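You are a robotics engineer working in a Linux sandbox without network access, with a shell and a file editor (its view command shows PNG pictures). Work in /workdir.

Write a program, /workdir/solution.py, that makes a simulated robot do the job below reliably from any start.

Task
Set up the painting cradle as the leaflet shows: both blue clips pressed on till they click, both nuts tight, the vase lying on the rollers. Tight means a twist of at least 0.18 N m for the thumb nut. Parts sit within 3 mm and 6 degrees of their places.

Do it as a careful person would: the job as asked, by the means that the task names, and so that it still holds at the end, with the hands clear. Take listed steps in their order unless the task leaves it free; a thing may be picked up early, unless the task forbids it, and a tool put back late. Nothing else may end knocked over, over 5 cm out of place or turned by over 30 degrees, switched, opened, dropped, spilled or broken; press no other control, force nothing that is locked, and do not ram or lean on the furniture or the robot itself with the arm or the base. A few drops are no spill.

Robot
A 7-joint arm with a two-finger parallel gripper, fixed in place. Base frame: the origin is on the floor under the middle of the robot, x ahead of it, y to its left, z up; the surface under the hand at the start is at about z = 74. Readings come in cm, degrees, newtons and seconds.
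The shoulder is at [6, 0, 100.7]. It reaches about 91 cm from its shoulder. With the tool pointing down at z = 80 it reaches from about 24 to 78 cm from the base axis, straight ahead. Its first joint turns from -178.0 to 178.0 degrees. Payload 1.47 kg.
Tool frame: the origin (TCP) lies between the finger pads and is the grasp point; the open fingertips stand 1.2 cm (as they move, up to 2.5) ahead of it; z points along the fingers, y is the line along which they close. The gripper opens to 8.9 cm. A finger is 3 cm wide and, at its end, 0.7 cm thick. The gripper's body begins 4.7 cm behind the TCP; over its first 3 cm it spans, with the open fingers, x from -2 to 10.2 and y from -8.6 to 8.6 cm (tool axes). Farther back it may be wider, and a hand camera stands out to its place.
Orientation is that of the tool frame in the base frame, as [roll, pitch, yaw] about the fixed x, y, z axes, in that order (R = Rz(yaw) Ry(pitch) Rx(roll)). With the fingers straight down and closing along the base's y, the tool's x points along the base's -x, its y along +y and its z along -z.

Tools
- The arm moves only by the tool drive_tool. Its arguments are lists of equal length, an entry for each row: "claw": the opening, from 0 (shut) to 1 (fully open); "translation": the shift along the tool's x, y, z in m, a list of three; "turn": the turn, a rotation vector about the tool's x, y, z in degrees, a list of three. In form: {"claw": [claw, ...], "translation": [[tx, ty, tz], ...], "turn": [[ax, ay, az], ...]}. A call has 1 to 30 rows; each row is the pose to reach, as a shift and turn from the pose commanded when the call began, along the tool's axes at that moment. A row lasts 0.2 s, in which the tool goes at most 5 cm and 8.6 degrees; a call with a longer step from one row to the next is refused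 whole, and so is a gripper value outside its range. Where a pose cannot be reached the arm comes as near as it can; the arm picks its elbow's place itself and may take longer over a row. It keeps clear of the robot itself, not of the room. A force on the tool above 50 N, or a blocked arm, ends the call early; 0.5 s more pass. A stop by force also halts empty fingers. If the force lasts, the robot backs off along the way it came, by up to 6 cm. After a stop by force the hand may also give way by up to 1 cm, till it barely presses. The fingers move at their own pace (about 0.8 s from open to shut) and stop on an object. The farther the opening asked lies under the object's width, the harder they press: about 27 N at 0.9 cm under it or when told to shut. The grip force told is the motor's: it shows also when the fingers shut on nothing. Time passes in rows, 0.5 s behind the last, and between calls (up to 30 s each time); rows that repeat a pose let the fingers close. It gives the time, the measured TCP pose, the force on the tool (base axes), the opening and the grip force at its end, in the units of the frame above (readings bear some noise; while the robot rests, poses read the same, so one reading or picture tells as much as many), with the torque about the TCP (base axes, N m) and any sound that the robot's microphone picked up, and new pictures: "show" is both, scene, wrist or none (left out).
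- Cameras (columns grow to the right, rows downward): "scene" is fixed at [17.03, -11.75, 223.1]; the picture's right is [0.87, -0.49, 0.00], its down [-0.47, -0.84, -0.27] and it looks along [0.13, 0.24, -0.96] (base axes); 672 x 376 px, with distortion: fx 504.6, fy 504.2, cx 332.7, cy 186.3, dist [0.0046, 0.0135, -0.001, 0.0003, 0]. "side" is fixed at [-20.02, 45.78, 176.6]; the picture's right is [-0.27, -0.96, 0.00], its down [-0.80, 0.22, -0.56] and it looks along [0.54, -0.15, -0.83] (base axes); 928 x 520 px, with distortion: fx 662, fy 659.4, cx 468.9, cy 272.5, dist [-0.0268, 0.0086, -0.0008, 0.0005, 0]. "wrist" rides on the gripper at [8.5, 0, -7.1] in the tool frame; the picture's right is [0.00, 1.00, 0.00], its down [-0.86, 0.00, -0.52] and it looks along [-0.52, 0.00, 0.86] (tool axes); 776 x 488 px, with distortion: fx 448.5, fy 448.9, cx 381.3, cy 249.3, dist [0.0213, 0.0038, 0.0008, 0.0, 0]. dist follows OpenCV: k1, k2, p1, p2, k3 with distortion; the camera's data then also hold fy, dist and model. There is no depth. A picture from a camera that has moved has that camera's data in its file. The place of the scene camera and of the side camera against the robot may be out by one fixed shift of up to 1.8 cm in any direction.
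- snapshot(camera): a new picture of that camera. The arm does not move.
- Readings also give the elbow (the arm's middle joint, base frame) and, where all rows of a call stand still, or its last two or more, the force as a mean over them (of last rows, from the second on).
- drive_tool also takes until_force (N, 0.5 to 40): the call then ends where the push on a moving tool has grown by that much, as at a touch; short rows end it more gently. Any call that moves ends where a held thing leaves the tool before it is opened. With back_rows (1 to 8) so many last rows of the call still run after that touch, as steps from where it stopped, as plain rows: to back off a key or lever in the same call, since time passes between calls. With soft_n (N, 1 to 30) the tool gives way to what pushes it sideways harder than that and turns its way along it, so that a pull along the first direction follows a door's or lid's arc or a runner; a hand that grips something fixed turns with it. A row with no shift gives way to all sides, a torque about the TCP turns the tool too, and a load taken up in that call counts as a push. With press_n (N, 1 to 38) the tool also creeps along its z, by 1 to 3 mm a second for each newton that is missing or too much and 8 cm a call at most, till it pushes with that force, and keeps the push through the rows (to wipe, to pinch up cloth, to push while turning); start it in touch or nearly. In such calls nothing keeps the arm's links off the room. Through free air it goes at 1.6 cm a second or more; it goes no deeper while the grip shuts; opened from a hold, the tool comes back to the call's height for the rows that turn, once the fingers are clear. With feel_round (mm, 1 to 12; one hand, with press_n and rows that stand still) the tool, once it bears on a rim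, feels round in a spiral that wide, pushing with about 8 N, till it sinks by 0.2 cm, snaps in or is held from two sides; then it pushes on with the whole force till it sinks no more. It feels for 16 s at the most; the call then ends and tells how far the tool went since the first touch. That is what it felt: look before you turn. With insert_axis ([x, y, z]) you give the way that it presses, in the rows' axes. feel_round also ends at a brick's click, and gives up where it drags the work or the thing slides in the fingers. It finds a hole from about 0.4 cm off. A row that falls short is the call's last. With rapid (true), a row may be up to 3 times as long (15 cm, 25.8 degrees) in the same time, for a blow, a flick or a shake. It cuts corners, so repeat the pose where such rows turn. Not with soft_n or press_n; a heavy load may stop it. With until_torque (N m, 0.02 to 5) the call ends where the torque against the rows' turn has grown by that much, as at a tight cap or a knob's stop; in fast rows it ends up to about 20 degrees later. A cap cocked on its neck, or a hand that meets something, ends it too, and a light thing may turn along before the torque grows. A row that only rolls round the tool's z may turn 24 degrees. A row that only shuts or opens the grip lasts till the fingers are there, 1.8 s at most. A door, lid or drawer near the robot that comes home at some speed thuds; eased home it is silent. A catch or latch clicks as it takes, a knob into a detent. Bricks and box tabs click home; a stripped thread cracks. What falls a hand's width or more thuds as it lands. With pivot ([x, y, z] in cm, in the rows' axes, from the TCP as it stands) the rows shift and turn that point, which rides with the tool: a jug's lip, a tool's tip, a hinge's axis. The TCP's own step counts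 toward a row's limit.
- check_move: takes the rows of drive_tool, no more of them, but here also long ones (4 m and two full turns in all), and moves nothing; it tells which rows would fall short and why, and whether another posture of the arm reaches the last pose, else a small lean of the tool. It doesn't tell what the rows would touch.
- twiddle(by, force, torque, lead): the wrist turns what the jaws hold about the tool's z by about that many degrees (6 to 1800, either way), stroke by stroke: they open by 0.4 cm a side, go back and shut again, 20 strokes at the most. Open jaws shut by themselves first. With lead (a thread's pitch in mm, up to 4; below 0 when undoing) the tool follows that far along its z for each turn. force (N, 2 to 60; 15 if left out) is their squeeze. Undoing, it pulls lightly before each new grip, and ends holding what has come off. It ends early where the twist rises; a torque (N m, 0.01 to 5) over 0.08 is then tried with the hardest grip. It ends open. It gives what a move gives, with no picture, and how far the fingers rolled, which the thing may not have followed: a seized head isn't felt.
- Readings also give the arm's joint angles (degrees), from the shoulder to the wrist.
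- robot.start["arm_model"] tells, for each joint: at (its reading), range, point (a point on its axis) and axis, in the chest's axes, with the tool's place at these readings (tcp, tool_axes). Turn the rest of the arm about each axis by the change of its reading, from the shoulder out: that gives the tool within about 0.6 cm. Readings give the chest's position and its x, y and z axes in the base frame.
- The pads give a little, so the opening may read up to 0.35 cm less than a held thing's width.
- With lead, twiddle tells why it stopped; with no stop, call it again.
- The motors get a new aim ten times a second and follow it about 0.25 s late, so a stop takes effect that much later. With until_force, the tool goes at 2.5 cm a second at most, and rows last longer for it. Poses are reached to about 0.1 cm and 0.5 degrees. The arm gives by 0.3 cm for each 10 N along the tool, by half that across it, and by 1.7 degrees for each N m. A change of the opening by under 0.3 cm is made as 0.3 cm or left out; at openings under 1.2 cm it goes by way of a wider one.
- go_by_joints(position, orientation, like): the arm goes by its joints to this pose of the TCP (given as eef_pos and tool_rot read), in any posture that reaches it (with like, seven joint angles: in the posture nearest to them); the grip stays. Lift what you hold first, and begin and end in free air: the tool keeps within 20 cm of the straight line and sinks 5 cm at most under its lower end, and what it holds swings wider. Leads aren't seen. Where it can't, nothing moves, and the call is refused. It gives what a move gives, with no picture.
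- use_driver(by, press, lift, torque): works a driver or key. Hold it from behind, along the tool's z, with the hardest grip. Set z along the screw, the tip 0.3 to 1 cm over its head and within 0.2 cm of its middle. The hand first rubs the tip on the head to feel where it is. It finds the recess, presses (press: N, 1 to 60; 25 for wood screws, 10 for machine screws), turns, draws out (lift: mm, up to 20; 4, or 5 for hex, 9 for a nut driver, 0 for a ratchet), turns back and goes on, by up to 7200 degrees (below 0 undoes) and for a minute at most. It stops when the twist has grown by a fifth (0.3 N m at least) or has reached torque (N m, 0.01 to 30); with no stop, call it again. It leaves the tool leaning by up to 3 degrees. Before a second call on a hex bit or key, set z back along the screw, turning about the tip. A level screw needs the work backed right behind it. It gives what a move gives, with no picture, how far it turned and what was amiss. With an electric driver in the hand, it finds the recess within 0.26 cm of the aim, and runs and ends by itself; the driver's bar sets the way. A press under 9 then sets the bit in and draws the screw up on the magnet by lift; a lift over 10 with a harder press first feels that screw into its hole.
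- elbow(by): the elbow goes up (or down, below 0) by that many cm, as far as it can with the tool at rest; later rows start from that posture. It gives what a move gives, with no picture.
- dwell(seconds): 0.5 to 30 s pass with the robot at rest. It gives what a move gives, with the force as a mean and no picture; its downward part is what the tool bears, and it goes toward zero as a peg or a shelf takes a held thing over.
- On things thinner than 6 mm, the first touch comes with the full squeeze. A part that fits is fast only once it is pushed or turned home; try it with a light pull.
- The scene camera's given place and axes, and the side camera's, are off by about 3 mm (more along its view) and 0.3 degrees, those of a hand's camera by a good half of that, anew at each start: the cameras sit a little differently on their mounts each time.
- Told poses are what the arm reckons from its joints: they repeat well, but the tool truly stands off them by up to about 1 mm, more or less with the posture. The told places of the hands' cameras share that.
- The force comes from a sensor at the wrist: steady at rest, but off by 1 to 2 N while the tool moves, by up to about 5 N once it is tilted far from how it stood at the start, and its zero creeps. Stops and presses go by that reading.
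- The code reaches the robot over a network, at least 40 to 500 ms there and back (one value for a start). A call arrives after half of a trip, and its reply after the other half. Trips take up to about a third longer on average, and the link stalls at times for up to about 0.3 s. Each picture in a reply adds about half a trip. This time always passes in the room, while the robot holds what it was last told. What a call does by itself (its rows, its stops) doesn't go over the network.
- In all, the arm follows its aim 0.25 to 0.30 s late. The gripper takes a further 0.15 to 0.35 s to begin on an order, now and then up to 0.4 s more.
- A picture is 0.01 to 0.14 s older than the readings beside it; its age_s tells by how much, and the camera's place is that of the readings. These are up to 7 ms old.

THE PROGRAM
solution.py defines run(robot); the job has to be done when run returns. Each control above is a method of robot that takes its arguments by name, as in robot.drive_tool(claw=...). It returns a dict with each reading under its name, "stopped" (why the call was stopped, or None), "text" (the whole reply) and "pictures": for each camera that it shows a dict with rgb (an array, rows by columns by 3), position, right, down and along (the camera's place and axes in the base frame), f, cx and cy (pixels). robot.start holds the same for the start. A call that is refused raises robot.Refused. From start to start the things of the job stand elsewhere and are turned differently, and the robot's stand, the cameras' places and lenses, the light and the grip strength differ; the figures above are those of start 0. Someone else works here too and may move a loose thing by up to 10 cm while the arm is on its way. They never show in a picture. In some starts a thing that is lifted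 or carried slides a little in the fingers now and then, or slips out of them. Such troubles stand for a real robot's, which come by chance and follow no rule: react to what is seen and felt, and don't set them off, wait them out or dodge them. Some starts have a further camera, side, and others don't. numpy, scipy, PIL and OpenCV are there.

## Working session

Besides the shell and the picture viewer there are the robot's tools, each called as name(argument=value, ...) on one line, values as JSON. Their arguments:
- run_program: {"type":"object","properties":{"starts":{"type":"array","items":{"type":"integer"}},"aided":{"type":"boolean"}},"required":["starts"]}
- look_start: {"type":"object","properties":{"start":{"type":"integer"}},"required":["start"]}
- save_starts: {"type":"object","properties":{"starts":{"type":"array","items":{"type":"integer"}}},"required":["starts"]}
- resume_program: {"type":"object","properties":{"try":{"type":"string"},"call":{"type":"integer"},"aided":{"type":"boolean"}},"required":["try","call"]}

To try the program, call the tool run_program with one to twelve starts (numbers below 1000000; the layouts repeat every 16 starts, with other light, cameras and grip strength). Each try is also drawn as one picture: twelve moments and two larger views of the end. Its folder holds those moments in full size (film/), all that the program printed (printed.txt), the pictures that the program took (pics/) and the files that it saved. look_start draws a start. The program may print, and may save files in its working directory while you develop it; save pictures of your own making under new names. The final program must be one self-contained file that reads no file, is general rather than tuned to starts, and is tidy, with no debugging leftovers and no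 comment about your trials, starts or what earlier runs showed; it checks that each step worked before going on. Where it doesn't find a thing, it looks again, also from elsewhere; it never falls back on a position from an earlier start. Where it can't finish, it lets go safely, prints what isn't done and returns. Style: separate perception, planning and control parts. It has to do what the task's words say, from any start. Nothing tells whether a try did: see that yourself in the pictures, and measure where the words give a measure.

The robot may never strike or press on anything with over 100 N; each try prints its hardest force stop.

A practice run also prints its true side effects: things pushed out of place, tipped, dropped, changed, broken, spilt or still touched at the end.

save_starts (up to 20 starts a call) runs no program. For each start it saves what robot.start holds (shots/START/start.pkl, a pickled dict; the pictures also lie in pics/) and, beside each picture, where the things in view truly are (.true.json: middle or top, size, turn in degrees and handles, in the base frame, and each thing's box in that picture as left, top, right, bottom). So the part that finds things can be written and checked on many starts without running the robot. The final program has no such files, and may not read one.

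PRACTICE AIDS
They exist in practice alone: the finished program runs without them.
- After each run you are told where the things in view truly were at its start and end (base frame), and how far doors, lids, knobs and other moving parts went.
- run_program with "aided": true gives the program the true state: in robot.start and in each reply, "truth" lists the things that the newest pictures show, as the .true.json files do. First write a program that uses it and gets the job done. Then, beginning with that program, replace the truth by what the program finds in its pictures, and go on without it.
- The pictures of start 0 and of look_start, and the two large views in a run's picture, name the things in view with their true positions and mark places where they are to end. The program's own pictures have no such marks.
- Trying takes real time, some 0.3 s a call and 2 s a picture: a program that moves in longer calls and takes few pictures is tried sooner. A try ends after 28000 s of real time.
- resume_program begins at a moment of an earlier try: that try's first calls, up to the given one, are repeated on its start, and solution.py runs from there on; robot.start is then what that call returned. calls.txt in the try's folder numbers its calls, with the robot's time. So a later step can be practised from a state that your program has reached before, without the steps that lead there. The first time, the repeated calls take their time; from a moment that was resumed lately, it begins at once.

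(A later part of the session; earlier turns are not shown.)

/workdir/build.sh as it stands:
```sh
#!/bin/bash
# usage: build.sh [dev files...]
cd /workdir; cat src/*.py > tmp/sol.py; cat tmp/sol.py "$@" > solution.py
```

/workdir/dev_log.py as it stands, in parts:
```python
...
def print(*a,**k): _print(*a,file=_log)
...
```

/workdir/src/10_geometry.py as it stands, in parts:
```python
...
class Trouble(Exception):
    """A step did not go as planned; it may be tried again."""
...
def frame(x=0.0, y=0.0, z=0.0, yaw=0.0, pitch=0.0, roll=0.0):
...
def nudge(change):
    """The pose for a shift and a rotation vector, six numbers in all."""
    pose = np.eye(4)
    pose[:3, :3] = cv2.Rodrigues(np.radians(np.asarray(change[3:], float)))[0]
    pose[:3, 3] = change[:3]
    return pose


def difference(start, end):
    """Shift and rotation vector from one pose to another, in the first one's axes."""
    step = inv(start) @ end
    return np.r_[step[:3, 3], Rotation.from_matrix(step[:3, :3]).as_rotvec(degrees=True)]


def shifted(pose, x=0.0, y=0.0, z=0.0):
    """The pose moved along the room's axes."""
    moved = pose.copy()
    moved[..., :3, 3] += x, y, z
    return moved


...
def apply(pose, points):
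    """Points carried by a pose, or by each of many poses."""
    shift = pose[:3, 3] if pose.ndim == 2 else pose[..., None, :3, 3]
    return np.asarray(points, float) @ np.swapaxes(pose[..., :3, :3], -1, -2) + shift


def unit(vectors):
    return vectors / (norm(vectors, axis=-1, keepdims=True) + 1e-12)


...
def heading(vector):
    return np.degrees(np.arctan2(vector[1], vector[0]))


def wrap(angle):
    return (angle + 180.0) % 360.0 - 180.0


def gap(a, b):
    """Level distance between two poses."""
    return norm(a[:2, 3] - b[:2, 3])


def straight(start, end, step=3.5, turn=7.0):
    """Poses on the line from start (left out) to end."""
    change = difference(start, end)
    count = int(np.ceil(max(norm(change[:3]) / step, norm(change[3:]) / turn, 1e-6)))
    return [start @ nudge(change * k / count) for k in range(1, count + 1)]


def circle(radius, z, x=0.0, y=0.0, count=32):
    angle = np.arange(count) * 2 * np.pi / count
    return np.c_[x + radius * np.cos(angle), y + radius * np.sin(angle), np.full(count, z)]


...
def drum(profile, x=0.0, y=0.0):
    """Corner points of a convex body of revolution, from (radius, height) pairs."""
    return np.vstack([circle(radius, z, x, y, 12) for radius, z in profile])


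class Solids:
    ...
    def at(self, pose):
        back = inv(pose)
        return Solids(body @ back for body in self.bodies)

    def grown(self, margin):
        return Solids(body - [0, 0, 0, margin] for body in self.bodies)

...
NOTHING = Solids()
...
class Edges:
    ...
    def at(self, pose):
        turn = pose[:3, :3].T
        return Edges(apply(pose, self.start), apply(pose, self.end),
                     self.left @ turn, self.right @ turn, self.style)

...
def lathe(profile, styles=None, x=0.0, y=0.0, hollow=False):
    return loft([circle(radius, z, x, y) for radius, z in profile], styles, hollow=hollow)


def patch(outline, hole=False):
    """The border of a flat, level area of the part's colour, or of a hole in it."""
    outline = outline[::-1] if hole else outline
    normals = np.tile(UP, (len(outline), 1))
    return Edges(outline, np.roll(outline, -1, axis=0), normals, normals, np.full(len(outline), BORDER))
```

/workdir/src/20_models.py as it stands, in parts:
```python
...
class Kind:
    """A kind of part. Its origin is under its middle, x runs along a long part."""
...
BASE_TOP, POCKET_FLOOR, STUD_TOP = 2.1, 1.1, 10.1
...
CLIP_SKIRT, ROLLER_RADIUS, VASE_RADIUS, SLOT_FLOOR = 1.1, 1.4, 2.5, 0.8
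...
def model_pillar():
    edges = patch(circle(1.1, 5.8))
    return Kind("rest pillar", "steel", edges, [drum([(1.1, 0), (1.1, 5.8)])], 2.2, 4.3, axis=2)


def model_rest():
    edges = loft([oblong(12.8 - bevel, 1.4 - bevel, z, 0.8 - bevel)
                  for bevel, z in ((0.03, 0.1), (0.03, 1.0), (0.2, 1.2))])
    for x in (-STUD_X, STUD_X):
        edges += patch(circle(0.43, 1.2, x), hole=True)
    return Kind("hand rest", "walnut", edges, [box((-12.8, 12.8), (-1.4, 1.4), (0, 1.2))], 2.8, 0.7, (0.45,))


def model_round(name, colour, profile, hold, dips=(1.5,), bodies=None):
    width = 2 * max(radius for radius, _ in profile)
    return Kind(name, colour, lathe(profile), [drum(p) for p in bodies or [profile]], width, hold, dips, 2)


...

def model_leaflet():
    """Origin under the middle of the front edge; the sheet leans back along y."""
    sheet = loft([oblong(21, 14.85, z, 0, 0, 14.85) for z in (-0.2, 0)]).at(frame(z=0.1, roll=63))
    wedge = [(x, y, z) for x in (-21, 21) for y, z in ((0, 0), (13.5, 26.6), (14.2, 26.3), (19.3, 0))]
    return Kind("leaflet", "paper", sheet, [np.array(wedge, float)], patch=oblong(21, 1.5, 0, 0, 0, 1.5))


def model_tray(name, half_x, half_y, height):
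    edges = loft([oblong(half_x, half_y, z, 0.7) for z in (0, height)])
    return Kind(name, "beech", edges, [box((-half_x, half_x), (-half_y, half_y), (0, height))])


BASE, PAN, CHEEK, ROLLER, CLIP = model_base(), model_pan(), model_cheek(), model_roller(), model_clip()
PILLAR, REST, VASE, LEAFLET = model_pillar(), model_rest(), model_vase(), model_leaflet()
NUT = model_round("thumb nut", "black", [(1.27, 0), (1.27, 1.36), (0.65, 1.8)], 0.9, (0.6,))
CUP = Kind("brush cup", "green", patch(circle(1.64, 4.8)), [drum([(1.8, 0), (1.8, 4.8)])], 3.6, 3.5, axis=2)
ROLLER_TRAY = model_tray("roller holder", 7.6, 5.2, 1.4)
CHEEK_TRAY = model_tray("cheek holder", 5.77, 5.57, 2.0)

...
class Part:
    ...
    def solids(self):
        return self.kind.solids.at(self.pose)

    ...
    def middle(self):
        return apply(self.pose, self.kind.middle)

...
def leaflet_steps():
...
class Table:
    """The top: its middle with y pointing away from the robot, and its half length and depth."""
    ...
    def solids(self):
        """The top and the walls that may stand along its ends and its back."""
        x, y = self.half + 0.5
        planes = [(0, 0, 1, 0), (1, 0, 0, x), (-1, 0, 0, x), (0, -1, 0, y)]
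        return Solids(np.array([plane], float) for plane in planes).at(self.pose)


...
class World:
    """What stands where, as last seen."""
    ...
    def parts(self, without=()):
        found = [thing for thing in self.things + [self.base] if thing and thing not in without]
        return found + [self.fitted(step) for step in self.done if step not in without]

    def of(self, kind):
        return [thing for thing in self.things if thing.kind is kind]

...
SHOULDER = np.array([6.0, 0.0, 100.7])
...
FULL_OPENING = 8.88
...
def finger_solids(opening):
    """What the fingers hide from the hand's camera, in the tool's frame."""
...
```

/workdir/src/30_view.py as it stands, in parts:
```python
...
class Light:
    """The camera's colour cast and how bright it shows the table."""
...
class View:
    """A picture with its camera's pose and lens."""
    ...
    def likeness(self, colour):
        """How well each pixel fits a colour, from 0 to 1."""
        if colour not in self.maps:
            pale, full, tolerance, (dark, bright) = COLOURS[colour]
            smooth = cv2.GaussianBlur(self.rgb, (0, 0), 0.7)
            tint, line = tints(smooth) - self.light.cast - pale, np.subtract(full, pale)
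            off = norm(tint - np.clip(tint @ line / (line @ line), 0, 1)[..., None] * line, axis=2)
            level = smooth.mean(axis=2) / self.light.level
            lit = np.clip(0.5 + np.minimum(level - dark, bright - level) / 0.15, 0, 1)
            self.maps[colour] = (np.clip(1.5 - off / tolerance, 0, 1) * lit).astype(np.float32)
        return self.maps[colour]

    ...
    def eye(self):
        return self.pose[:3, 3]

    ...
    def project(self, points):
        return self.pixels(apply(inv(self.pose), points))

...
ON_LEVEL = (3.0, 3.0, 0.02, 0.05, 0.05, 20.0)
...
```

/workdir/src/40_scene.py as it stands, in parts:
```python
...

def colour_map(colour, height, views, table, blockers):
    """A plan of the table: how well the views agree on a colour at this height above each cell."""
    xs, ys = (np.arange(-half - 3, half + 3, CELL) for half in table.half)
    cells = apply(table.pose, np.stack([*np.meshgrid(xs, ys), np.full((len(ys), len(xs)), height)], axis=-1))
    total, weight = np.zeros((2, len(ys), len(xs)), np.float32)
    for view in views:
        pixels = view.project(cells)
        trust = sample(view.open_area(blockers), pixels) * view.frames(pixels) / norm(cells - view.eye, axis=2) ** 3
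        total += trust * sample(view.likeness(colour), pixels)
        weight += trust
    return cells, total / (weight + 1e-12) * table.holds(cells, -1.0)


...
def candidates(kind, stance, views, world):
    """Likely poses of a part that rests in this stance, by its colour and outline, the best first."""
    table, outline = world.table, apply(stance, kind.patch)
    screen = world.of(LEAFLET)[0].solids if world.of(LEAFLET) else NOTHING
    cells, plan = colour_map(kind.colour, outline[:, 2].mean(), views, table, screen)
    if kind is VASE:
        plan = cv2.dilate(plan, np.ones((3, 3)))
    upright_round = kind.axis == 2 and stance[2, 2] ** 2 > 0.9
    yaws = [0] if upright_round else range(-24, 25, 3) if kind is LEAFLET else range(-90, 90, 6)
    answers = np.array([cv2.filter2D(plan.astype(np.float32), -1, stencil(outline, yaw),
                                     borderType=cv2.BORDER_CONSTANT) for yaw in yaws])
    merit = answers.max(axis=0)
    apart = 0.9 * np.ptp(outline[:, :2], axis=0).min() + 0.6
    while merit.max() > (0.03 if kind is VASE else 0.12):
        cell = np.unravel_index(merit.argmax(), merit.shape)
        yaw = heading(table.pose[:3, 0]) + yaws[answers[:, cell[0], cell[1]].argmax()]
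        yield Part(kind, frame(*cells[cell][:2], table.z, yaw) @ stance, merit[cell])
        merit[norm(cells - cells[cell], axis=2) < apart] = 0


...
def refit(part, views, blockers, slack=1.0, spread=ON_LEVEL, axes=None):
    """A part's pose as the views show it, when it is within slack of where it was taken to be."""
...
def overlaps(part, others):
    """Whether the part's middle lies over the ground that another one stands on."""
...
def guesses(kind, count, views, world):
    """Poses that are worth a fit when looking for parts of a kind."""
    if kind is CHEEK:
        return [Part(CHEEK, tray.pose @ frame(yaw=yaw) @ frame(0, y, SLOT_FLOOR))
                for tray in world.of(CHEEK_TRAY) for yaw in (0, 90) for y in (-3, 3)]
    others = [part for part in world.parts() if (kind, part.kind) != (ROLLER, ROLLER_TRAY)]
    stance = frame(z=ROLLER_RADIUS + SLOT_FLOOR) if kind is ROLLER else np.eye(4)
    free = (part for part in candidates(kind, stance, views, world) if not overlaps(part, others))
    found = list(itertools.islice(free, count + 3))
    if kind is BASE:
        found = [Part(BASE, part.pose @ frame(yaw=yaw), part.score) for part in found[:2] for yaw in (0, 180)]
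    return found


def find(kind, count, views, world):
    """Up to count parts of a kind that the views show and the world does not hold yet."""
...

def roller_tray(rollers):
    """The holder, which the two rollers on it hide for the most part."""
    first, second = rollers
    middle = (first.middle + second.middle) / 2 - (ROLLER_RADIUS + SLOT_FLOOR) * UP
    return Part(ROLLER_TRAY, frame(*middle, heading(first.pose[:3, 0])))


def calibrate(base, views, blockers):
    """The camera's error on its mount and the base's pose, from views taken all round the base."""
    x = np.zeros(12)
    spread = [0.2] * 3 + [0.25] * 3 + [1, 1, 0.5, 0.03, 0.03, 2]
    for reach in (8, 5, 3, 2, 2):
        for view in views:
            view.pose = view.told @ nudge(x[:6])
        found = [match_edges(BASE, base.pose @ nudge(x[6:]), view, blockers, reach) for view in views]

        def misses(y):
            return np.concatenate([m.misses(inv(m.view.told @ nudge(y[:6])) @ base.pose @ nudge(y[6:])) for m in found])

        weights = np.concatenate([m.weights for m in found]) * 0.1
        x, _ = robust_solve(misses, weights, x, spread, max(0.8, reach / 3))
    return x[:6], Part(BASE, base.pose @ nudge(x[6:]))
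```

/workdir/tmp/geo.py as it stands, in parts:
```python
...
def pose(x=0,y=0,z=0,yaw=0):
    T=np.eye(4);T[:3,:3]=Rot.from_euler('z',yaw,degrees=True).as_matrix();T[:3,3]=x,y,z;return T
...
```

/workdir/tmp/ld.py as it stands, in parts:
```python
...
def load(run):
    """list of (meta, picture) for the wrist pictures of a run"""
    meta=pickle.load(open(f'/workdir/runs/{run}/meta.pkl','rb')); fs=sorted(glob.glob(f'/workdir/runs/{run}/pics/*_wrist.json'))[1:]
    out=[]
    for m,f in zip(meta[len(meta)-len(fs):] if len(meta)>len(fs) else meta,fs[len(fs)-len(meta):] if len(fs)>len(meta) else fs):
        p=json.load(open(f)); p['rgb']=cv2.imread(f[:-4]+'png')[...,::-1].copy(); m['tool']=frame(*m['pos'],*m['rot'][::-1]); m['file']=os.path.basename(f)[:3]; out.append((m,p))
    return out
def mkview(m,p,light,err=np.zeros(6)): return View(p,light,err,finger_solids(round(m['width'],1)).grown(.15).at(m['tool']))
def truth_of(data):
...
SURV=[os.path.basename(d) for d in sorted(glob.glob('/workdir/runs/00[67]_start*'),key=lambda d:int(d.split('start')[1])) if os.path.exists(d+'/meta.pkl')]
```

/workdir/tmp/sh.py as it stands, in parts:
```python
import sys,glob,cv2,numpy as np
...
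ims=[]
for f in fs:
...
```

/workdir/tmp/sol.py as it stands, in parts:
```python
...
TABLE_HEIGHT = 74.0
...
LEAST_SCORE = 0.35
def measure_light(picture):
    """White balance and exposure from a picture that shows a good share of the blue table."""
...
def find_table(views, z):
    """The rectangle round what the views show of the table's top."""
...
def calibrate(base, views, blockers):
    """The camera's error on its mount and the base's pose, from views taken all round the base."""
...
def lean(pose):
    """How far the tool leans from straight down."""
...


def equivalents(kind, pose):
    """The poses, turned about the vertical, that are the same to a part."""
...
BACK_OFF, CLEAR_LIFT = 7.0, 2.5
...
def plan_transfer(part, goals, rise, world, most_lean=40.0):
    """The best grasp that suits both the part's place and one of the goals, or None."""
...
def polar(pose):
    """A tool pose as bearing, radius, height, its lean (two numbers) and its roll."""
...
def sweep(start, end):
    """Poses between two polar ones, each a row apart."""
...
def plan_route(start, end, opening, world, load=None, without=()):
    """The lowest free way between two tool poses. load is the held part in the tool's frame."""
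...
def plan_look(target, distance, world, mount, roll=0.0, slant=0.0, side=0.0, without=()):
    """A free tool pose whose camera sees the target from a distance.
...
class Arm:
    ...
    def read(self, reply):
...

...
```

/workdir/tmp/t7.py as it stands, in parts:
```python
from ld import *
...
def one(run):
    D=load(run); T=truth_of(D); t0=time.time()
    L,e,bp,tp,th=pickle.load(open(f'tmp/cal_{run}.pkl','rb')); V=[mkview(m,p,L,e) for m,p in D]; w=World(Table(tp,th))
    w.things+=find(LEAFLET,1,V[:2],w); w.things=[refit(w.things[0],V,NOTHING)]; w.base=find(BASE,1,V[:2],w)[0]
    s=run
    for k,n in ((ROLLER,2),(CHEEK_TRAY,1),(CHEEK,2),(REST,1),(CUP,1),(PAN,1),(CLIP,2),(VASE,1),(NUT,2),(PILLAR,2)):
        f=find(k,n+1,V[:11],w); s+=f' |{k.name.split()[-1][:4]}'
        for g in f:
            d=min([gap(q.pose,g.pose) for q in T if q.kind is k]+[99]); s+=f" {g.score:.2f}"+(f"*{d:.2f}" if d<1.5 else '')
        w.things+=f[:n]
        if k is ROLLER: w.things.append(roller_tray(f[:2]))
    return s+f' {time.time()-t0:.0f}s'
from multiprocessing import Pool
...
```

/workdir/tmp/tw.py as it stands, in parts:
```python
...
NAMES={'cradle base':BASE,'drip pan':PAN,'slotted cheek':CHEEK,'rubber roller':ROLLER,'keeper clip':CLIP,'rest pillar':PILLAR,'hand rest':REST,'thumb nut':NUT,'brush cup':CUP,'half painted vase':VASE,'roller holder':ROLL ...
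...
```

View /workdir/tmp/a.png

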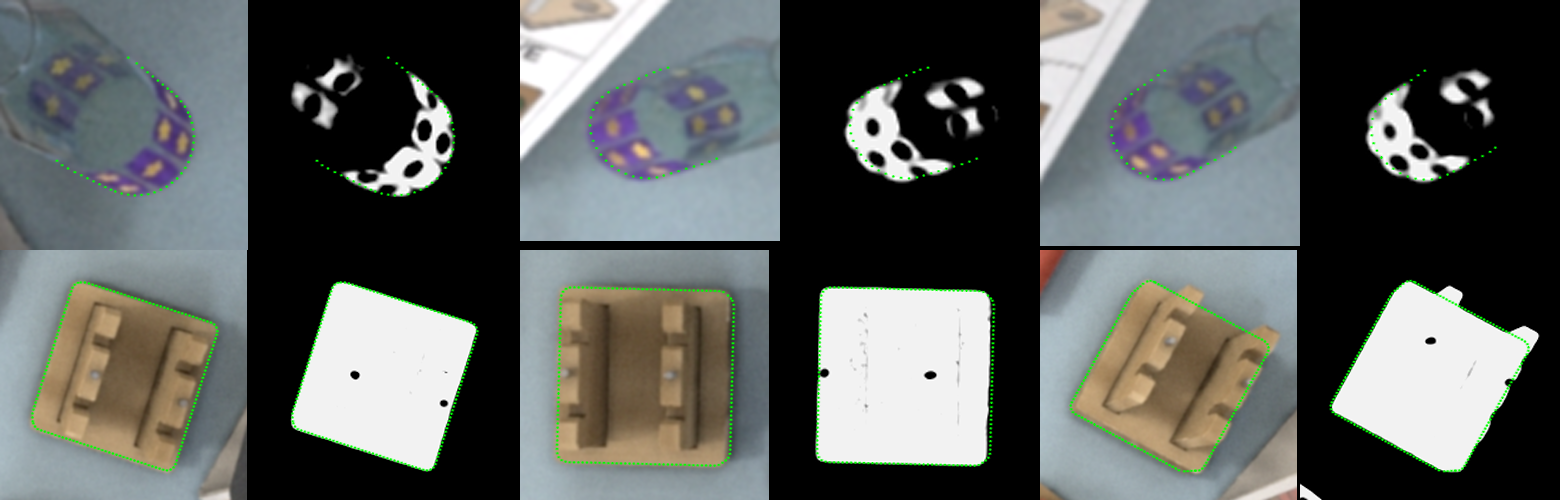

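```bash
cd /workdir; python - <<'E'
p='src/40_scene.py'; s=open(p).read()
s=s.replace('''def colour_map(colour, height, views, table, blockers):
    """A plan of the table: how well the views agree on a colour at this height above each cell."""''','''def colour_map(colour, height, views, table, blockers, bulge=0.0):
    """A plan of the table: how well the views agree on a colour at this height above each cell.

    With a bulge, the colour is looked for that far in front of the cell.
    """''')
s=s.replace("        pixels = view.project(cells)\n","        pixels = view.project(cells + bulge * unit((view.eye - cells) * [1, 1, 0]))\n")
s=s.replace('''views, table, screen)
    if kind is VASE:
        plan = cv2.dilate(plan, np.ones((3, 3)))
''','''views, table, screen, VASE_RADIUS * (kind is VASE))
''')
open(p,'w').write(s)
p='src/20_models.py'; s=open(p).read()
a=s.index('def model_round'); b=s.index('def model_leaflet')
s=s[:a]+'''def model_nut():
    profile = [(1.27, 0), (1.27, 1.36), (0.65, 1.8)]
    return Kind("thumb nut", "black", lathe(profile), [drum(profile)], 2.54, 0.9, (0.6,), 2)


def model_cup():
    return Kind("brush cup", "green", patch(circle(1.64, 4.8)), [drum([(1.8, 0), (1.8, 4.8)])], 3.6, 3.5, axis=2)


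def model_vase():
    """Of clear glass; only the painted band round its foot shows well."""
    paint = lathe([(VASE_RADIUS, 0.55), (VASE_RADIUS, 4.0)])
    bodies = [drum([(VASE_RADIUS, 0), (VASE_RADIUS, 8.4), (1.45, 10.6)]), drum([(1.45, 10.6), (2.0, 12.1)])]
    return Kind("vase", "purple", paint, bodies, 2 * VASE_RADIUS, 5.8, (1.5, 1.1), 2, circle(1.3, 2.2))


'''+s[b:]
a=s.index('PILLAR, REST, VASE, LEAFLET ='); b=s.index('ROLLER_TRAY =')
s=s[:a]+'PILLAR, REST, NUT, CUP, VASE = model_pillar(), model_rest(), model_nut(), model_cup(), model_vase()\nLEAFLET = model_leaflet()\n'+s[b:]
open(p,'w').write(s)
E
./build.sh; cat > tmp/t8.py <<'E'
from ld import *
for run in SURV:
    k=VASE
    D=load(run); T=truth_of(D)
    L,e,bp,tp,th=pickle.load(open(f'tmp/cal_{run}.pkl','rb')); V=[mkview(m,p,L,e) for m,p in D]; w=World(Table(tp,th))
    w.things+=find(LEAFLET,1,V[:2],w); w.things=[refit(w.things[0],V,NOTHING)]; w.base=find(BASE,1,V[:2],w)[0]
    q=[p for p in T if p.kind is k][0]
    print(run,[(round(float(c.score),2),round(float(gap(q.pose,c.pose)),1),round(float(refit(c,V[:11],w.solids()).score),2)) for c in itertools.islice(candidates(k,np.eye(4),V[:11],w),3)])
    if run.endswith('30'):
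        f=find(ROLLER,3,V[:11],w); w.things+=f[:2]; w.things.append(roller_tray(f[:2])); print([p.middle for p in w.things])
        for g in guesses(CHEEK_TRAY,2,V[:11],w): print(g.middle,g.score,heading(g.pose[:3,0]),refit(g,V[:11],w.solids()).score)
        print([(p.middle,heading(p.pose[:3,0])) for p in T if p.kind is CHEEK_TRAY])
E
python tmp/t8.py
```

```text
006_start16 [(0.38, 0.2, 0.64)]
007_start17 [(0.34, 0.6, 0.63), (0.11, 2.5, 0.23), (0.09, 4.9, 0.06)]
006_start18 [(0.32, 0.2, 0.62), (0.05, 5.8, 0.05)]
006_start19 [(0.36, 0.4, 0.6), (0.1, 5.3, 0.07)]
006_start20 [(0.19, 0.4, 0.71)]
007_start21 [(0.35, 0.7, 0.54), (0.12, 2.5, 0.13), (0.07, 5.2, 0.05)]
007_start22 [(0.22, 0.3, 0.47), (0.07, 5.2, 0.05), (0.05, 2.7, 0.07)]
007_start24 [(0.38, 0.3, 0.44), (0.04, 5.3, 0.06)]
007_start25 [(0.33, 0.2, 0.66), (0.07, 5.2, 0.11), (0.04, 5.1, 0.06)]
007_start26 [(0.28, 1.8, 0.16), (0.24, 1.2, 0.63), (0.05, 4.8, 0.05)]
007_start27 [(0.36, 0.2, 0.61), (0.04, 5.2, 0.06)]
007_start29 [(0.31, 0.2, 0.6), (0.06, 3.0, 0.07)]
007_start30 [(0.28, 0.4, 0.59), (0.03, 5.2, 0.1)]
[array([57.306, 47.426, 87.312]), array([24.969, 51.699, 76.199]), array([24.154, 78.27 , 76.191]), array([24.561, 64.985, 74.695])]
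[24.517 48.454 75.   ] 0.52610064 -39.000000000000014 0.40553647
[14.759 52.697 75.   ] 0.15259466 -57.000000000000014 0.0696938
[(array([32.2, 65.8, 75. ]), np.float64(57.00000000000001))]
007_start31 [(0.3, 0.3, 0.62), (0.04, 3.1, 0.08), (0.04, 5.3, 0.07)]
```

```bash
cd /workdir; cat > tmp/t8.py <<'E'
from ld import *
for run in SURV:
    D=load(run); T=truth_of(D)
    print(run,[(p.kind.name[:8],p.middle.round(1).tolist(),round(heading(p.pose[:3,0]))) for p in T if p.kind in (ROLLER,ROLLER_TRAY)])
E
python tmp/t8.py; python tmp/sh.py 007_start30 4 6 9 12
```

```text
006_start16 [('rubber r', [19.2, 49.1, 76.2], -48), ('rubber r', [23.3, 52.8, 76.2], -48), ('roller h', [21.3, 51.0, 74.7], -48)]
007_start17 [('rubber r', [21.3, 47.5, 76.2], -45), ('rubber r', [16.0, 42.3, 75.4], 127), ('roller h', [23.3, 49.5, 74.7], -45)]
006_start18 [('rubber r', [30.9, 42.1, 75.4], -67), ('rubber r', [46.9, 50.3, 76.2], -76), ('roller h', [44.2, 49.6, 74.7], -76)]
006_start19 [('rubber r', [11.2, 59.4, 76.2], -45), ('rubber r', [15.1, 63.4, 76.2], -45), ('roller h', [13.1, 61.4, 74.7], -45)]
006_start20 [('rubber r', [44.1, 22.7, 76.2], -90), ('rubber r', [49.8, 22.7, 76.2], -90), ('roller h', [46.9, 22.7, 74.7], -90)]
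007_start21 [('rubber r', [21.8, 41.1, 76.2], -31), ('rubber r', [26.8, 68.7, 75.4], 29), ('roller h', [23.3, 43.5, 74.7], -31)]
007_start22 [('rubber r', [2.5, 55.6, 75.4], 159), ('rubber r', [18.9, 59.9, 76.2], -46), ('roller h', [16.9, 57.9, 74.7], -46)]
007_start24 [('rubber r', [-1.9, 64.6, 75.4], -131), ('rubber r', [11.5, 41.0, 75.4], 146), ('roller h', [19.8, 53.0, 74.7], -45)]
007_start25 [('rubber r', [18.4, 67.9, 75.4], -131), ('rubber r', [35.3, 45.9, 76.2], -72), ('roller h', [32.6, 45.0, 74.7], -72)]
007_start26 [('rubber r', [43.7, 23.5, 76.2], -90), ('rubber r', [34.9, 22.5, 75.4], -80), ('roller h', [46.5, 23.5, 74.7], -90)]
007_start27 [('rubber r', [14.0, 47.9, 75.4], 78), ('rubber r', [26.7, 59.5, 76.2], -43), ('roller h', [24.8, 57.4, 74.7], -43)]
007_start29 [('rubber r', [37.1, 39.6, 75.4], -112), ('rubber r', [55.4, 33.1, 76.2], -93), ('roller h', [52.6, 33.2, 74.7], -93)]
007_start30 [('rubber r', [24.3, 78.5, 75.4], 56), ('rubber r', [25.0, 51.7, 76.2], -42), ('roller h', [23.2, 49.6, 74.7], -42)]
007_start31 [('rubber r', [17.4, 49.7, 75.4], -59), ('rubber r', [26.4, 58.9, 76.2], -44), ('roller h', [24.5, 56.9, 74.7], -44)][ WARN:0@0.072] global loadsave.cpp:275 findDecoder imread_('runs/007_start30/pics/012_wrist.png'): can't open/read file: check file path/integrity
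Traceback (most recent call last):
  File "/workdir/tmp/sh.py", line 7, in <module>
    a=cv2.resize(cv2.imread(f),(w,int(w*488/776)),interpolation=cv2.INTER_AREA); a=np.clip(255*(a/200.)**.8,0,255).astype(np.uint8)
cv2.error: OpenCV(4.12.0) /io/opencv/modules/imgproc/src/resize.cpp:4208: error: (-215:Assertion failed) !ssize.empty() in function 'resize'
```

```bash
cd /workdir; python - <<'E'
p='src/40_scene.py'; s=open(p).read()
s=s.replace("""    stance = frame(z=ROLLER_RADIUS + SLOT_FLOOR) if kind is ROLLER else np.eye(4)
""","""    stance = frame(z=ROLLER_RADIUS * (kind is ROLLER))
""")
s=s.replace("""    if kind is BASE:
        found = [Part(BASE, part.pose @ frame(yaw=yaw), part.score) for part in found[:2] for yaw in (0, 180)]
    return found
""","""    if kind is BASE:
        return [Part(BASE, part.pose @ frame(yaw=yaw), part.score) for part in found[:2] for yaw in (0, 180)]
    return [Part(kind, shifted(part.pose, z=SLOT_FLOOR * overlaps(part, world.of(ROLLER_TRAY))), part.score)
            for part in found]
""")
a=s.index('def roller_tray'); b=s.index('def calibrate')
s=s[:a]+s[b:]
s=s.replace("(0.03 if kind is VASE else 0.12)","0.1")
open(p,'w').write(s)
p='src/30_view.py'; s=open(p).read()
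s=s.replace('''        """How well each pixel fits a colour, from 0 to 1."""
''','''        """How well each pixel fits a colour, or one of several, from 0 to 1."""
        if " " in colour:
            return np.max([self.likeness(name) for name in colour.split()], axis=0)
''')
open(p,'w').write(s)
p='src/20_models.py'; s=open(p).read()
s=s.replace('def model_tray(name, half_x','def model_tray(name, colour, half_x').replace('Kind(name, "beech", edges','Kind(name, colour, edges')
s=s.replace('model_tray("roller holder", ','model_tray("roller holder", "beech red", ').replace('model_tray("cheek holder", ','model_tray("cheek holder", "beech", ')
open(p,'w').write(s)
p='tmp/t7.py'; s=open(p).read()
s=s.replace("((ROLLER,2),(CHEEK_TRAY,1),(CHEEK,2),(REST,1),(CUP,1),(PAN,1),(CLIP,2),(VASE,1),(NUT,2),(PILLAR,2))","((CHEEK_TRAY,1),(CHEEK,2),(ROLLER_TRAY,1),(ROLLER,2),(VASE,1))").replace("        if k is ROLLER: w.things.append(roller_tray(f[:2]))\n","")
open(p,'w').write(s)
E
./build.sh; OMP_NUM_THREADS=1 python tmp/t7.py
```

```text
006_start16 |hold 0.85*0.08 0.39 |chee 0.84*0.07 0.78*0.12 0.45 |hold 0.87*0.07 |roll 0.93*0.09 0.91*0.18 |vase 0.64*0.12 3s
007_start17 |hold 0.91*0.11 0.36 |chee 0.84*0.10 0.82*0.04 0.42 |hold 0.85*0.06 0.42 |roll 1.00*0.08 0.95*0.11 |vase 0.63*0.06 3s
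006_start18 |hold 0.90*0.07 0.43 |chee 0.78*0.11 0.73*0.07 0.50 |hold 0.88*0.06 |roll 0.99*0.13 0.94*0.10 |vase 0.62*0.17 3s
006_start19 |hold 0.89*0.06 0.40 |chee 0.81*0.04 0.80*0.08 0.48 |hold 0.88*0.10 |roll 0.97*0.06 0.96*0.14 |vase 0.60*0.07 3s
006_start20 |hold 0.88*0.22 0.42 |chee 0.73*0.19 0.69*0.21 0.45 |hold 0.83*0.16 |roll 0.96*0.23 0.95*0.16 |vase 0.71*0.07 3s
007_start21 |hold 0.75*0.12 |chee 0.78*0.14 0.70*0.19 0.44 |hold 0.85*0.22 |roll 0.96*0.21 0.84*0.24 |vase 0.54*0.22 3s
007_start22 |hold 0.80*0.22 0.45 |chee 0.75*0.21 0.74*0.22 0.49 |hold 0.82*0.09 |roll 0.96*0.12 0.92*0.17 |vase 0.47*0.08 3s
007_start24 |hold 0.75*0.01 0.42 |chee 0.72*0.09 0.71*0.07 0.38 |hold 0.93*0.14 |roll 0.86*0.22 0.82*0.09 |vase 0.44*0.23 3s
007_start25 |hold 0.85*0.04 |chee 0.76*0.15 0.75*0.12 0.46 |hold 0.85*0.08 |roll 0.88*0.03 0.85*0.16 |vase 0.66*0.22 3s
007_start26 |hold 0.89*0.14 0.44 |chee 0.86*0.16 0.80*0.15 0.53 |hold 0.89*0.12 |roll 0.96*0.10 0.96*0.08 |vase 0.63*0.14 3s
007_start27 |hold 0.90*0.04 0.40 |chee 0.79*0.13 0.79*0.18 0.44 |hold 0.88*0.04 |roll 0.99*0.10 0.93*0.06 |vase 0.61*0.11 3s
007_start29 |hold 0.84*0.05 0.48 |chee 0.75*0.09 0.75*0.03 0.47 |hold 0.81*0.04 |roll 0.96*0.10 0.91*0.02 |vase 0.60*0.04 3s
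007_start30 |hold 0.85*0.06 0.37 |chee 0.76*0.09 0.76*0.13 0.43 |hold 0.86*0.14 |roll 0.95*0.11 0.97*0.03 |vase 0.59*0.20 4s
007_start31 |hold 0.96*0.09 0.39 |chee 0.84*0.07 0.78*0.13 0.46 |hold 0.86*0.15 |roll 0.98*0.12 0.91*0.17 |vase 0.62*0.16 4s
```

```bash
cd /workdir; cat > tmp/mkw.py <<'E'
from ld import *
W={}
for run in SURV:
    D=load(run); T=truth_of(D); L,e,bp,tp,th=pickle.load(open(f'tmp/cal_{run}.pkl','rb'))
    W[int(run.split('start')[1])%16]=(tp,th,[(p.kind.name,p.pose) for p in T])
pickle.dump(W,open('tmp/worlds.pkl','wb'))
E
python tmp/mkw.py; cat > tmp/tp.py <<'E'
from tw import *
W=pickle.load(open('tmp/worlds.pkl','rb')); K={k.name:k for k in NAMES.values()}
def world(s):
    tp,th,P=W[s]; P=[Part(K[n],p) for n,p in P]; b=[p for p in P if p.kind is BASE][0]; P.remove(b); return World(Table(tp,th),b,P)
def one(s):
    w=world(s); out=[]; t0=time.time()
    for st in leaflet_steps():
        p=min((p for p in w.things if p.kind is st.kind),key=lambda p:norm(p.middle-SHOULDER))
        tr=plan_transfer(p,equivalents(st.kind,w.base.pose@st.place),st.travel+2,w,0.1 if st.kind is NUT else 40)
        r=norm(p.middle[:2]-SHOULDER[:2]); n=st.kind.name.split()[-1]
        if tr is None: out.append(f'{n} r{r:.0f} NONE')
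        else:
            a,b=tr.source@tr.grasp,tr.goal@tr.grasp
            try: rt=plan_route(shifted(a,z=2.5),shifted(b,z=st.travel+2),st.kind.width,w,Part(st.kind,inv(tr.grasp)),[p]); rs=''
            except Trouble: rs='NOROUTE'
            if rs or lean(a)>12 and st.kind is not VASE: out.append(f'{n} r{r:.0f} t{lean(a):.0f} {rs}')
        w.things.remove(p); w.done.append(st)
    return f'{s} {time.time()-t0:.0f}s '+'; '.join(out)
if __name__=='__main__':
    from multiprocessing import Pool
    for s in Pool(2).imap(one,sorted(W)): print(s)
E
OMP_NUM_THREADS=1 python tmp/tp.py
```

```text
0 5s clip r77 t25 ; vase r72 t72 NOROUTE
1 4s pan r63 NONE; clip r79 t25 ; pillar r76 t20 ; nut r73 NONE
2 5s cheek r74 t15 ; cheek r78 t25 ; clip r78 t30 ; clip r86 NONE; cup r72 t15 ; vase r48 t72 NOROUTE
3 5s cheek r83 NONE; cheek r85 NONE
4 4s cheek r67 NONE; pillar r73 t15 ; pillar r76 t30 ; nut r31 NONE
5 5s roller r72 t15 ; vase r78 t72 NOROUTE
6 4s cheek r75 t15 ; cheek r76 t20 ; clip r80 NONE; pillar r72 t15 ; vase r44 t72 NOROUTE
8 4s clip r71 t15 ; clip r80 t30 
9 4s roller r69 NONE; nut r77 NONE
10 4s nut r61 NONE
11 4s cheek r79 t20 ; cheek r81 t35 ; pillar r79 t30 
13 4s clip r81 t30 ; vase r43 t72 NOROUTE
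14 4s pan r82 NONE; cheek r70 NONE; roller r81 t30 ; clip r63 t15 ; pillar r81 t25 ; vase r65 t72 NOROUTE
15 3s cheek r77 t20 ; cheek r79 t25 ; clip r70 t15 ; clip r73 t20 ; pillar r83 NONE; vase r65 t65 NOROUTE
```

```bash
cd /workdir; cat > src/60_control.py <<'E'


# ======================================================================
# Control: the arm and its camera
# ======================================================================

class Slipped(Trouble):
    """The held part has left the fingers."""


class Arm:
    """Moves the tool through poses in the base frame and keeps the newest readings."""

    def __init__(self, robot):
        self.robot, self.opening = robot, FULL_OPENING
        self.read(robot.start)

    def read(self, reply):
        roll, pitch, yaw = reply["tool_rot"]
        self.pose = frame(*reply["eef_pos"], yaw, pitch, roll)
        self.force, self.width = np.array(reply["contact_force"]), reply["gripper_width"]
        self.joints, self.stopped, self.text = reply["joint angles"], reply["stopped"], reply["text"]
        return reply

    def drive(self, poses, **options):
        rows = np.array([difference(self.pose, pose) for pose in poses])
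        return self.read(self.robot.drive_tool(
            claw=[float(np.clip(self.opening / FULL_OPENING, 0, 1))] * len(rows),
            translation=(rows[:, :3] / 100).tolist(), turn=rows[:, 3:].tolist(), **options))

    def follow(self, poses, **options):
        """Goes through free air; anything that stops it is trouble."""
        for chunk in np.array_split(np.array(poses + poses[-1:]), len(poses) // 26 + 1):
            self.drive(chunk, **options)
            miss = difference(self.pose, chunk[-1])
            if self.stopped or norm(miss[:3]) > 1.0 or norm(miss[3:]) > 4:
                raise Trouble(f"the arm did not get there ({self.stopped or 'out of reach'})")

    def move(self, pose, step=3.0):
        self.follow(straight(self.pose, pose, step))

    def settle(self, pose):
        """Goes to a pose as exactly as the readings tell."""
        for _ in range(3):
            self.move(pose)
            miss = difference(self.pose, pose)
            if norm(miss[:3]) < 0.04 and norm(miss[3:]) < 0.25:
                break

    def probe(self, pose, force, step=0.4, **options):
        """Goes towards a pose till it meets a force; tells whether it did."""
        step = max(step, norm(pose[:3, 3] - self.pose[:3, 3]) / 28)
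        self.drive(straight(self.pose, pose, step), until_force=force, **options)
        return bool(self.stopped)

    def jaws(self, opening):
        self.opening = min(opening, FULL_OPENING)
        self.drive([self.pose])

    def raise_elbow(self):
        self.read(self.robot.elbow(by=30))

    def twiddle(self, by, **options):
        self.read(self.robot.twiddle(by=by, **options))
        self.opening = self.width


class Camera:
    """The hand's camera, with what has been learnt of its light and its mount."""

    def __init__(self, arm):
        self.arm, self.light, self.error = arm, Light(), np.zeros(6)
        self.mount = inv(arm.pose) @ View(arm.robot.start["pictures"]["wrist"], self.light).told

    def picture(self):
        return self.arm.robot.snapshot(camera="wrist")["pictures"]["wrist"]

    def view(self, picture=None):
        blind = finger_solids(round(self.arm.width, 1)).grown(0.15).at(self.arm.pose)
        return View(picture or self.picture(), self.light, self.error, blind)

    def tool(self, view):
        """Where the tool stood when the view was taken."""
        return view.told @ inv(self.mount)
E
cat > src/70_job.py <<'E'


# ======================================================================
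# The job
# ======================================================================

OVERVIEW = (38.0, 125.0, 0.0, 45.0, 0.0)
TABLE_SPOTS = [(-42, -10), (-42, 12), (-20, 12), (-20, -12), (0, -12), (20, -12), (20, 12), (42, 12), (42, -10)]
STOCK = [(CHEEK_TRAY, 1), (CHEEK, 2), (ROLLER_TRAY, 1), (ROLLER, 2), (REST, 1), (CUP, 1), (PAN, 1), (CLIP, 2),
         (VASE, 1), (NUT, 2), (PILLAR, 2)]
SQUEEZE = 0.9
HOVER = 1.5
IN_HAND = (0.6, 0.03, 0.3, 0.3, 8.0, 0.5)


class Job:
    def __init__(self, robot):
        self.arm = Arm(robot)
        self.camera = Camera(self.arm)
        self.world = None
        self.held = None        # the part between the fingers, in the tool's frame

    # ---- getting about

    def go(self, pose, without=()):
        arm = self.arm
        opening = self.held.kind.width if self.held else max(arm.width, arm.opening)
        arm.follow(plan_route(arm.pose, pose, opening, self.world, self.held, without))

    def look_at(self, target, distance, **wishes):
        self.arm.opening = FULL_OPENING
        self.go(plan_look(target, distance, self.world, self.camera.mount, **wishes))
        return self.camera.view()

    # ---- finding things

    def overview(self):
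        """Finds the table, the leaflet and the base from high above, near the robot."""
        arm, camera = self.arm, self.camera
        arm.move(shifted(arm.pose, z=max(118 - arm.pose[2, 3], 0.1)))
        start = polar(arm.pose)
        start[5] = arm.joints[6] + wrap(start[5] - arm.joints[6])
        arm.follow(sweep(start, np.r_[start[0], OVERVIEW]))
        arm.raise_elbow()
        picture = camera.picture()
        camera.light = measure_light(picture)
        views = [camera.view(picture)]
        middle = find_table(views, TABLE_HEIGHT).pose[:3, 3]
        arm.follow(sweep(polar(arm.pose), np.r_[heading(middle - SHOULDER), OVERVIEW]))
        views.append(camera.view())
        self.world = world = World(find_table(views, TABLE_HEIGHT))
        world.things += find(LEAFLET, 1, views, world)
        world.base, = find(BASE, 1, views, world)
        return views

    def survey(self):
        views = self.overview()
        world, camera = self.world, self.camera
        round_base = [self.look_at(apply(world.base.pose, [0, 0, BASE_TOP]), 30, roll=roll, slant=slant,
                                   side=180 - roll, without=world.parts())
                      for roll, slant in ((120, 25), (45, 25), (-45, 25), (-120, 25), (0, 0))]
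        camera.error, world.base = calibrate(world.base, round_base, world.solids(without=[world.base]))
        for view in views:
            view.pose = view.told @ nudge(camera.error)
        for x, y in TABLE_SPOTS:
            views.append(self.look_at(apply(world.table.pose, [x, y, 0]), 44, without=world.parts()))
        world.table = find_table(views, world.base.pose[2, 3])
        world.things = [refit(leaflet, views + round_base, NOTHING) for leaflet in world.things]
        for kind, count in STOCK:
            world.things += find(kind, count, views, world)

    # ---- taking a part

    def take(self, part, transfer):
        arm, world, kind = self.arm, self.world, part.kind
        others = world.solids(without=[part] + world.of(ROLLER_TRAY))
        arm.opening = transfer.opening
        self.go(transfer.source @ transfer.grasp @ frame(z=-BACK_OFF))
        seen = refit(Part(kind, transfer.source), [self.camera.view()], others, 0.6, level_spread(kind))
        if seen.score < LEAST_SCORE:
            raise Trouble(f"the {kind.name} is not where it was")
        grasp = seen.pose @ transfer.grasp
        arm.move(grasp @ frame(z=-BACK_OFF + 1))
        if arm.probe(grasp, 8):
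            raise Trouble(f"the fingers met something on the way to the {kind.name}")
        arm.jaws(kind.width - SQUEEZE)
        if abs(arm.width - kind.width) > 0.45:
            raise Trouble(f"the fingers did not close on the {kind.name}")
        view = self.camera.view()
        tool = self.camera.tool(view)
        gripped = refit(Part(kind, tool @ inv(transfer.grasp)), [view], others, 0.3, level_spread(kind))
        self.held = Part(kind, inv(tool) @ gripped.pose)
        self.sighting = self.sight_held(view)
        world.things.remove(part)
        arm.move(shifted(arm.pose, z=CLEAR_LIFT), 0.8)

    def sight_held(self, view):
        """The held part's pose in the tool's frame, from one view alone."""
        tool, kind = self.camera.tool(view), self.held.kind
        part = refit(Part(kind, tool @ self.held.pose), [view], NOTHING, 0.4, IN_HAND, tool @ frame(z=1.0))
        return Part(kind, inv(tool) @ part.pose, part.score)

    # ---- putting it in its place

    def put(self, step, transfer):
        arm, world, kind = self.arm, self.world, step.kind
        place = inv(world.base.pose) @ transfer.goal
        self.go(shifted(transfer.goal @ inv(self.held.pose), z=step.travel + HOVER))
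        view = self.camera.view()
        self.sight_held(view)
        blockers = world.solids(without=[world.base]) + self.held.solids.at(arm.pose).grown(0.1)
        world.base = refit(world.base, [view], blockers, 0.5)
        seat = world.base.pose @ place @ inv(self.held.pose)
        arm.settle(shifted(seat, z=step.travel + 0.5))
        arm.probe(shifted(seat, z=-0.4), 8)
        short = arm.pose[2, 3] - seat[2, 3]
        if kind is CLIP:
            arm.probe(shifted(seat, z=-1.2), 35, 0.1)
        elif kind is NUT:
            arm.twiddle(1080, lead=1.0, torque=0.25)
        elif short > 0.25:
            raise Trouble(f"the {kind.name} does not go in")
        arm.jaws(transfer.release)
        self.held = None
        world.done.append(step)
        arm.move(arm.pose @ frame(z=-BACK_OFF), 1.5)
        self.camera.view()

    def do(self, step):
        world = self.world
        goals = equivalents(step.kind, world.base.pose @ step.place)
        plans = [(plan_transfer(part, goals, step.travel + HOVER, world, 0.1 if step.kind is NUT else 40), part)
                 for part in world.of(step.kind)]
        transfer, part = min((plan for plan in plans if plan[0]), key=lambda plan: plan[0].cost)
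        self.take(part, transfer)
        self.put(step, transfer)


def level_spread(kind):
    """How a part that rests on a level may shift and turn in a fit."""
    return ON_LEVEL[:5] + (0.01 if kind.axis == 2 else ON_LEVEL[5],)


def run(robot):
    job = Job(robot)
    job.survey()
    for step in leaflet_steps():
        job.do(step)
E
cat > dev_log.py <<'E'


# ---- development only ----
import pickle, time as _time, traceback
np.set_printoptions(precision=2,suppress=True,linewidth=200)
_log=open('log.txt','w',buffering=1); _print=print
def print(*a,**k): _print(*a,file=_log); _print(*a)
def log(*a): _print(*a,file=_log)
TRUE={'vase':'half painted vase'}
class Logged:
    def __init__(s, robot):
        s._r=robot; s.start=robot.start; s.Refused=robot.Refused; s.n=0; s.meta=[]; s.last=robot.start; s.truth=robot.start.get('truth') or []; s.label=''
    def __getattr__(s,name):
        f=getattr(s._r,name)
        def call(**kw):
            s.n+=1
            try: r=f(**kw)
            except Exception as e:
                log(f'  #{s.n} {name} REFUSED {e}'); raise
            if 'eef_pos' in r:
                s.last=r
                keys=('time_s','eef_pos','tool_rot','contact_force','ft_torque','gripper_width','gripper_force','joint angles','elbow','chest')
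                extra=' | '.join(l for l in r['text'].split('\n') if l and not l.startswith(keys+('joints allow','mean force')))
                o={k:(np.round(v,2).tolist() if not isinstance(v,str) else v) for k,v in kw.items() if k not in('claw','translation','turn','like','position','orientation')}
                log(f"  #{s.n} {name[:5]} {len(kw.get('claw',[]))} {o or ''} t{r['time_s']:.0f} p{r['eef_pos']} r{r['tool_rot']} F{r['contact_force']} w{r['gripper_width']} g{r['gripper_force']} J{[round(j) for j in r['joint angles']]} {extra}".replace(', ',','))
            elif name!='snapshot': log(f'  #{s.n} {name}',{k:v for k,v in r.items() if k not in('pictures','truth')})
            if r.get('pictures'):
                s.truth=r.get('truth') or []
                s.meta.append(dict(n=s.n,label=s.label,pos=s.last['eef_pos'],rot=s.last['tool_rot'],width=s.last['gripper_width'],truth=r.get('truth')))
                pickle.dump(s.meta,open('meta.pkl','wb'))
            return r
        return call
R=None; J=None
def versus(part):
    ts=[t for t in R.truth if t['name']==TRUE.get(part.kind.name,part.kind.name)]
    if not ts: return ''
    t=min(ts,key=lambda t:norm(part.middle-t['centre'])); yaw=wrap(2*(heading(part.pose[:3,0])-t['yaw']+90*(part.kind in(CHEEK,CLIP))))/2
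    return f"err{part.middle-t['centre']} {yaw*(part.kind.axis!=2):.1f} tilt{t['tilt']}"
_refit=refit; QUIET=[True]
def refit(part,views,blockers,*a,**k):
    r=_refit(part,views,blockers,*a,**k)
    if not QUIET[0]:
        d=np.r_[r.middle-part.middle,Rotation.from_matrix(r.pose[:3,:3]@part.pose[:3,:3].T).as_rotvec(degrees=True)]
        log(f'    @{R.n} {traceback.extract_stack()[-2].name} {part.kind.name} s{r.score:.2f} d{d} {versus(r)}')
    return r
_find=find
def find(kind,*a,**k):
    q=QUIET[0]; QUIET[0]=True; r=_find(kind,*a,**k); QUIET[0]=q
    log(f'    @{R.n} find {kind.name}',[(p.middle.round(1).tolist(),round(float(p.score),2)) for p in r]); return r
def _wrap(name):
    f=getattr(Job,name)
    def g(s,*a,**k):
        global J; J=s
        log(f'> {name} @{R.n}',*[x.kind.name if hasattr(x,'kind') else x.name if isinstance(x,Kind) else f'cost{x.cost:.1f} lean{lean(x.source@x.grasp):.0f}/{lean(x.goal@x.grasp):.0f} open{x.opening:.1f}/{x.release:.1f}' if isinstance(x,Transfer) else '' for x in a])
        if name=='take': QUIET[0]=False; pickle.dump((s.camera.light.cast,s.camera.light.level,s.camera.error,s.camera.mount),open('cam.pkl','wb'))
        try: return f(s,*a,**k)
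        except Trouble as e: log(f'! {name} {type(e).__name__}: {e}'); raise
    setattr(Job,name,g)
for _n in ('survey','take','put','stage','search','recover','check','tighten','click'):
    if hasattr(Job,_n): _wrap(_n)
_run=run
def run(robot):
    global R; R=Logged(robot); t=_time.process_time()
    try: _run(R)
    except Exception: log(traceback.format_exc()); _print(traceback.format_exc()[-300:])
    log('cpu',_time.process_time()-t)
E
./build.sh dev_log.py; python -c "import solution"
```

```text
(no output)
```

run_program(starts=[8], aided=true)

```text
start 8: the program ran to its end; ended at 115 s after 51 calls; force stops 0; side effects: cr pan is still touched; picture: runs/008_start8/film.png
truly, at the start (base frame, cm): cradle base middle [38.9, 34.7, 79.0], turned -45.0 degrees; drip pan middle [57.3, 20.4, 74.9], turned -56.0 degrees; slotted cheek middle [25.4, 67.1, 78.0], turned -44.0 degrees; rubber roller middle [-1.9, 64.6, 75.4], turned -131.0 degrees; rest pillar middle [28.4, 18.8, 76.9], turned -140.0 degrees; slotted cheek middle [29.8, 62.9, 78.0], turned -44.0 degrees; rubber roller middle [11.5, 41.0, 75.4], turned 146.0 degrees; rest pillar middle [52.9, 37.1, 76.9], turned -92.0 degrees; hand rest middle [29.8, 25.0, 74.6], turned -41.0 degrees; brush cup middle [73.6, 8.8, 76.4], turned -173.0 degrees; half painted vase middle [72.9, 24.4, 80.0], turned 174.0 degrees; keeper clip middle [13.4, 71.0, 74.9], turned -53.0 degrees; thumb nut middle [46.3, 9.4, 74.9], turned 149.0 degrees; keeper clip middle [24.0, 78.3, 74.9], turned 19.0 degrees; thumb nut middle [48.0, 15.8, 74.9], turned -174.0 degrees; leaflet middle [56.5, 52.2, 87.3], turned -45.0 degrees
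truly, at the end (base frame, cm): cradle base middle [38.9, 34.7, 79.0], turned -45.0 degrees; drip pan middle [40.8, 35.9, 76.4], turned 135.0 degrees; slotted cheek middle [25.4, 67.1, 78.0], turned -44.0 degrees; rubber roller middle [-1.9, 64.6, 75.4], turned -131.0 degrees; rest pillar middle [28.4, 18.8, 76.9], turned -140.0 degrees; slotted cheek middle [29.8, 62.9, 78.0], turned -44.0 degrees; rubber roller middle [11.5, 41.0, 75.4], turned 146.0 degrees; rest pillar middle [52.9, 37.1, 76.9], turned -92.0 degrees; hand rest middle [29.8, 25.0, 74.6], turned -41.0 degrees; brush cup middle [73.6, 8.8, 76.4], turned -173.0 degrees; half painted vase middle [72.9, 24.4, 80.0], turned 174.0 degrees; keeper clip middle [13.4, 71.0, 74.9], turned -53.0 degrees; thumb nut middle [46.3, 9.4, 74.9], turned 149.0 degrees; keeper clip middle [24.0, 78.3, 74.9], turned 19.0 degrees; thumb nut middle [48.0, 15.8, 74.9], turned -174.0 degrees; leaflet middle [56.5, 52.2, 87.3], turned -45.0 degrees
 in do
    self.put(step, transfer)
    ~~~~~~~~^^^^^^^^^^^^^^^^
  File "solution.py", line 1383, in g
    try: return f(s,*a,**k)
                ~^^^^^^^^^^
  File "solution.py", line 1301, in put
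    raise Trouble(f"the {kind.name} does not go in")
<run_path>.Trouble: the drip pan does not go in
```

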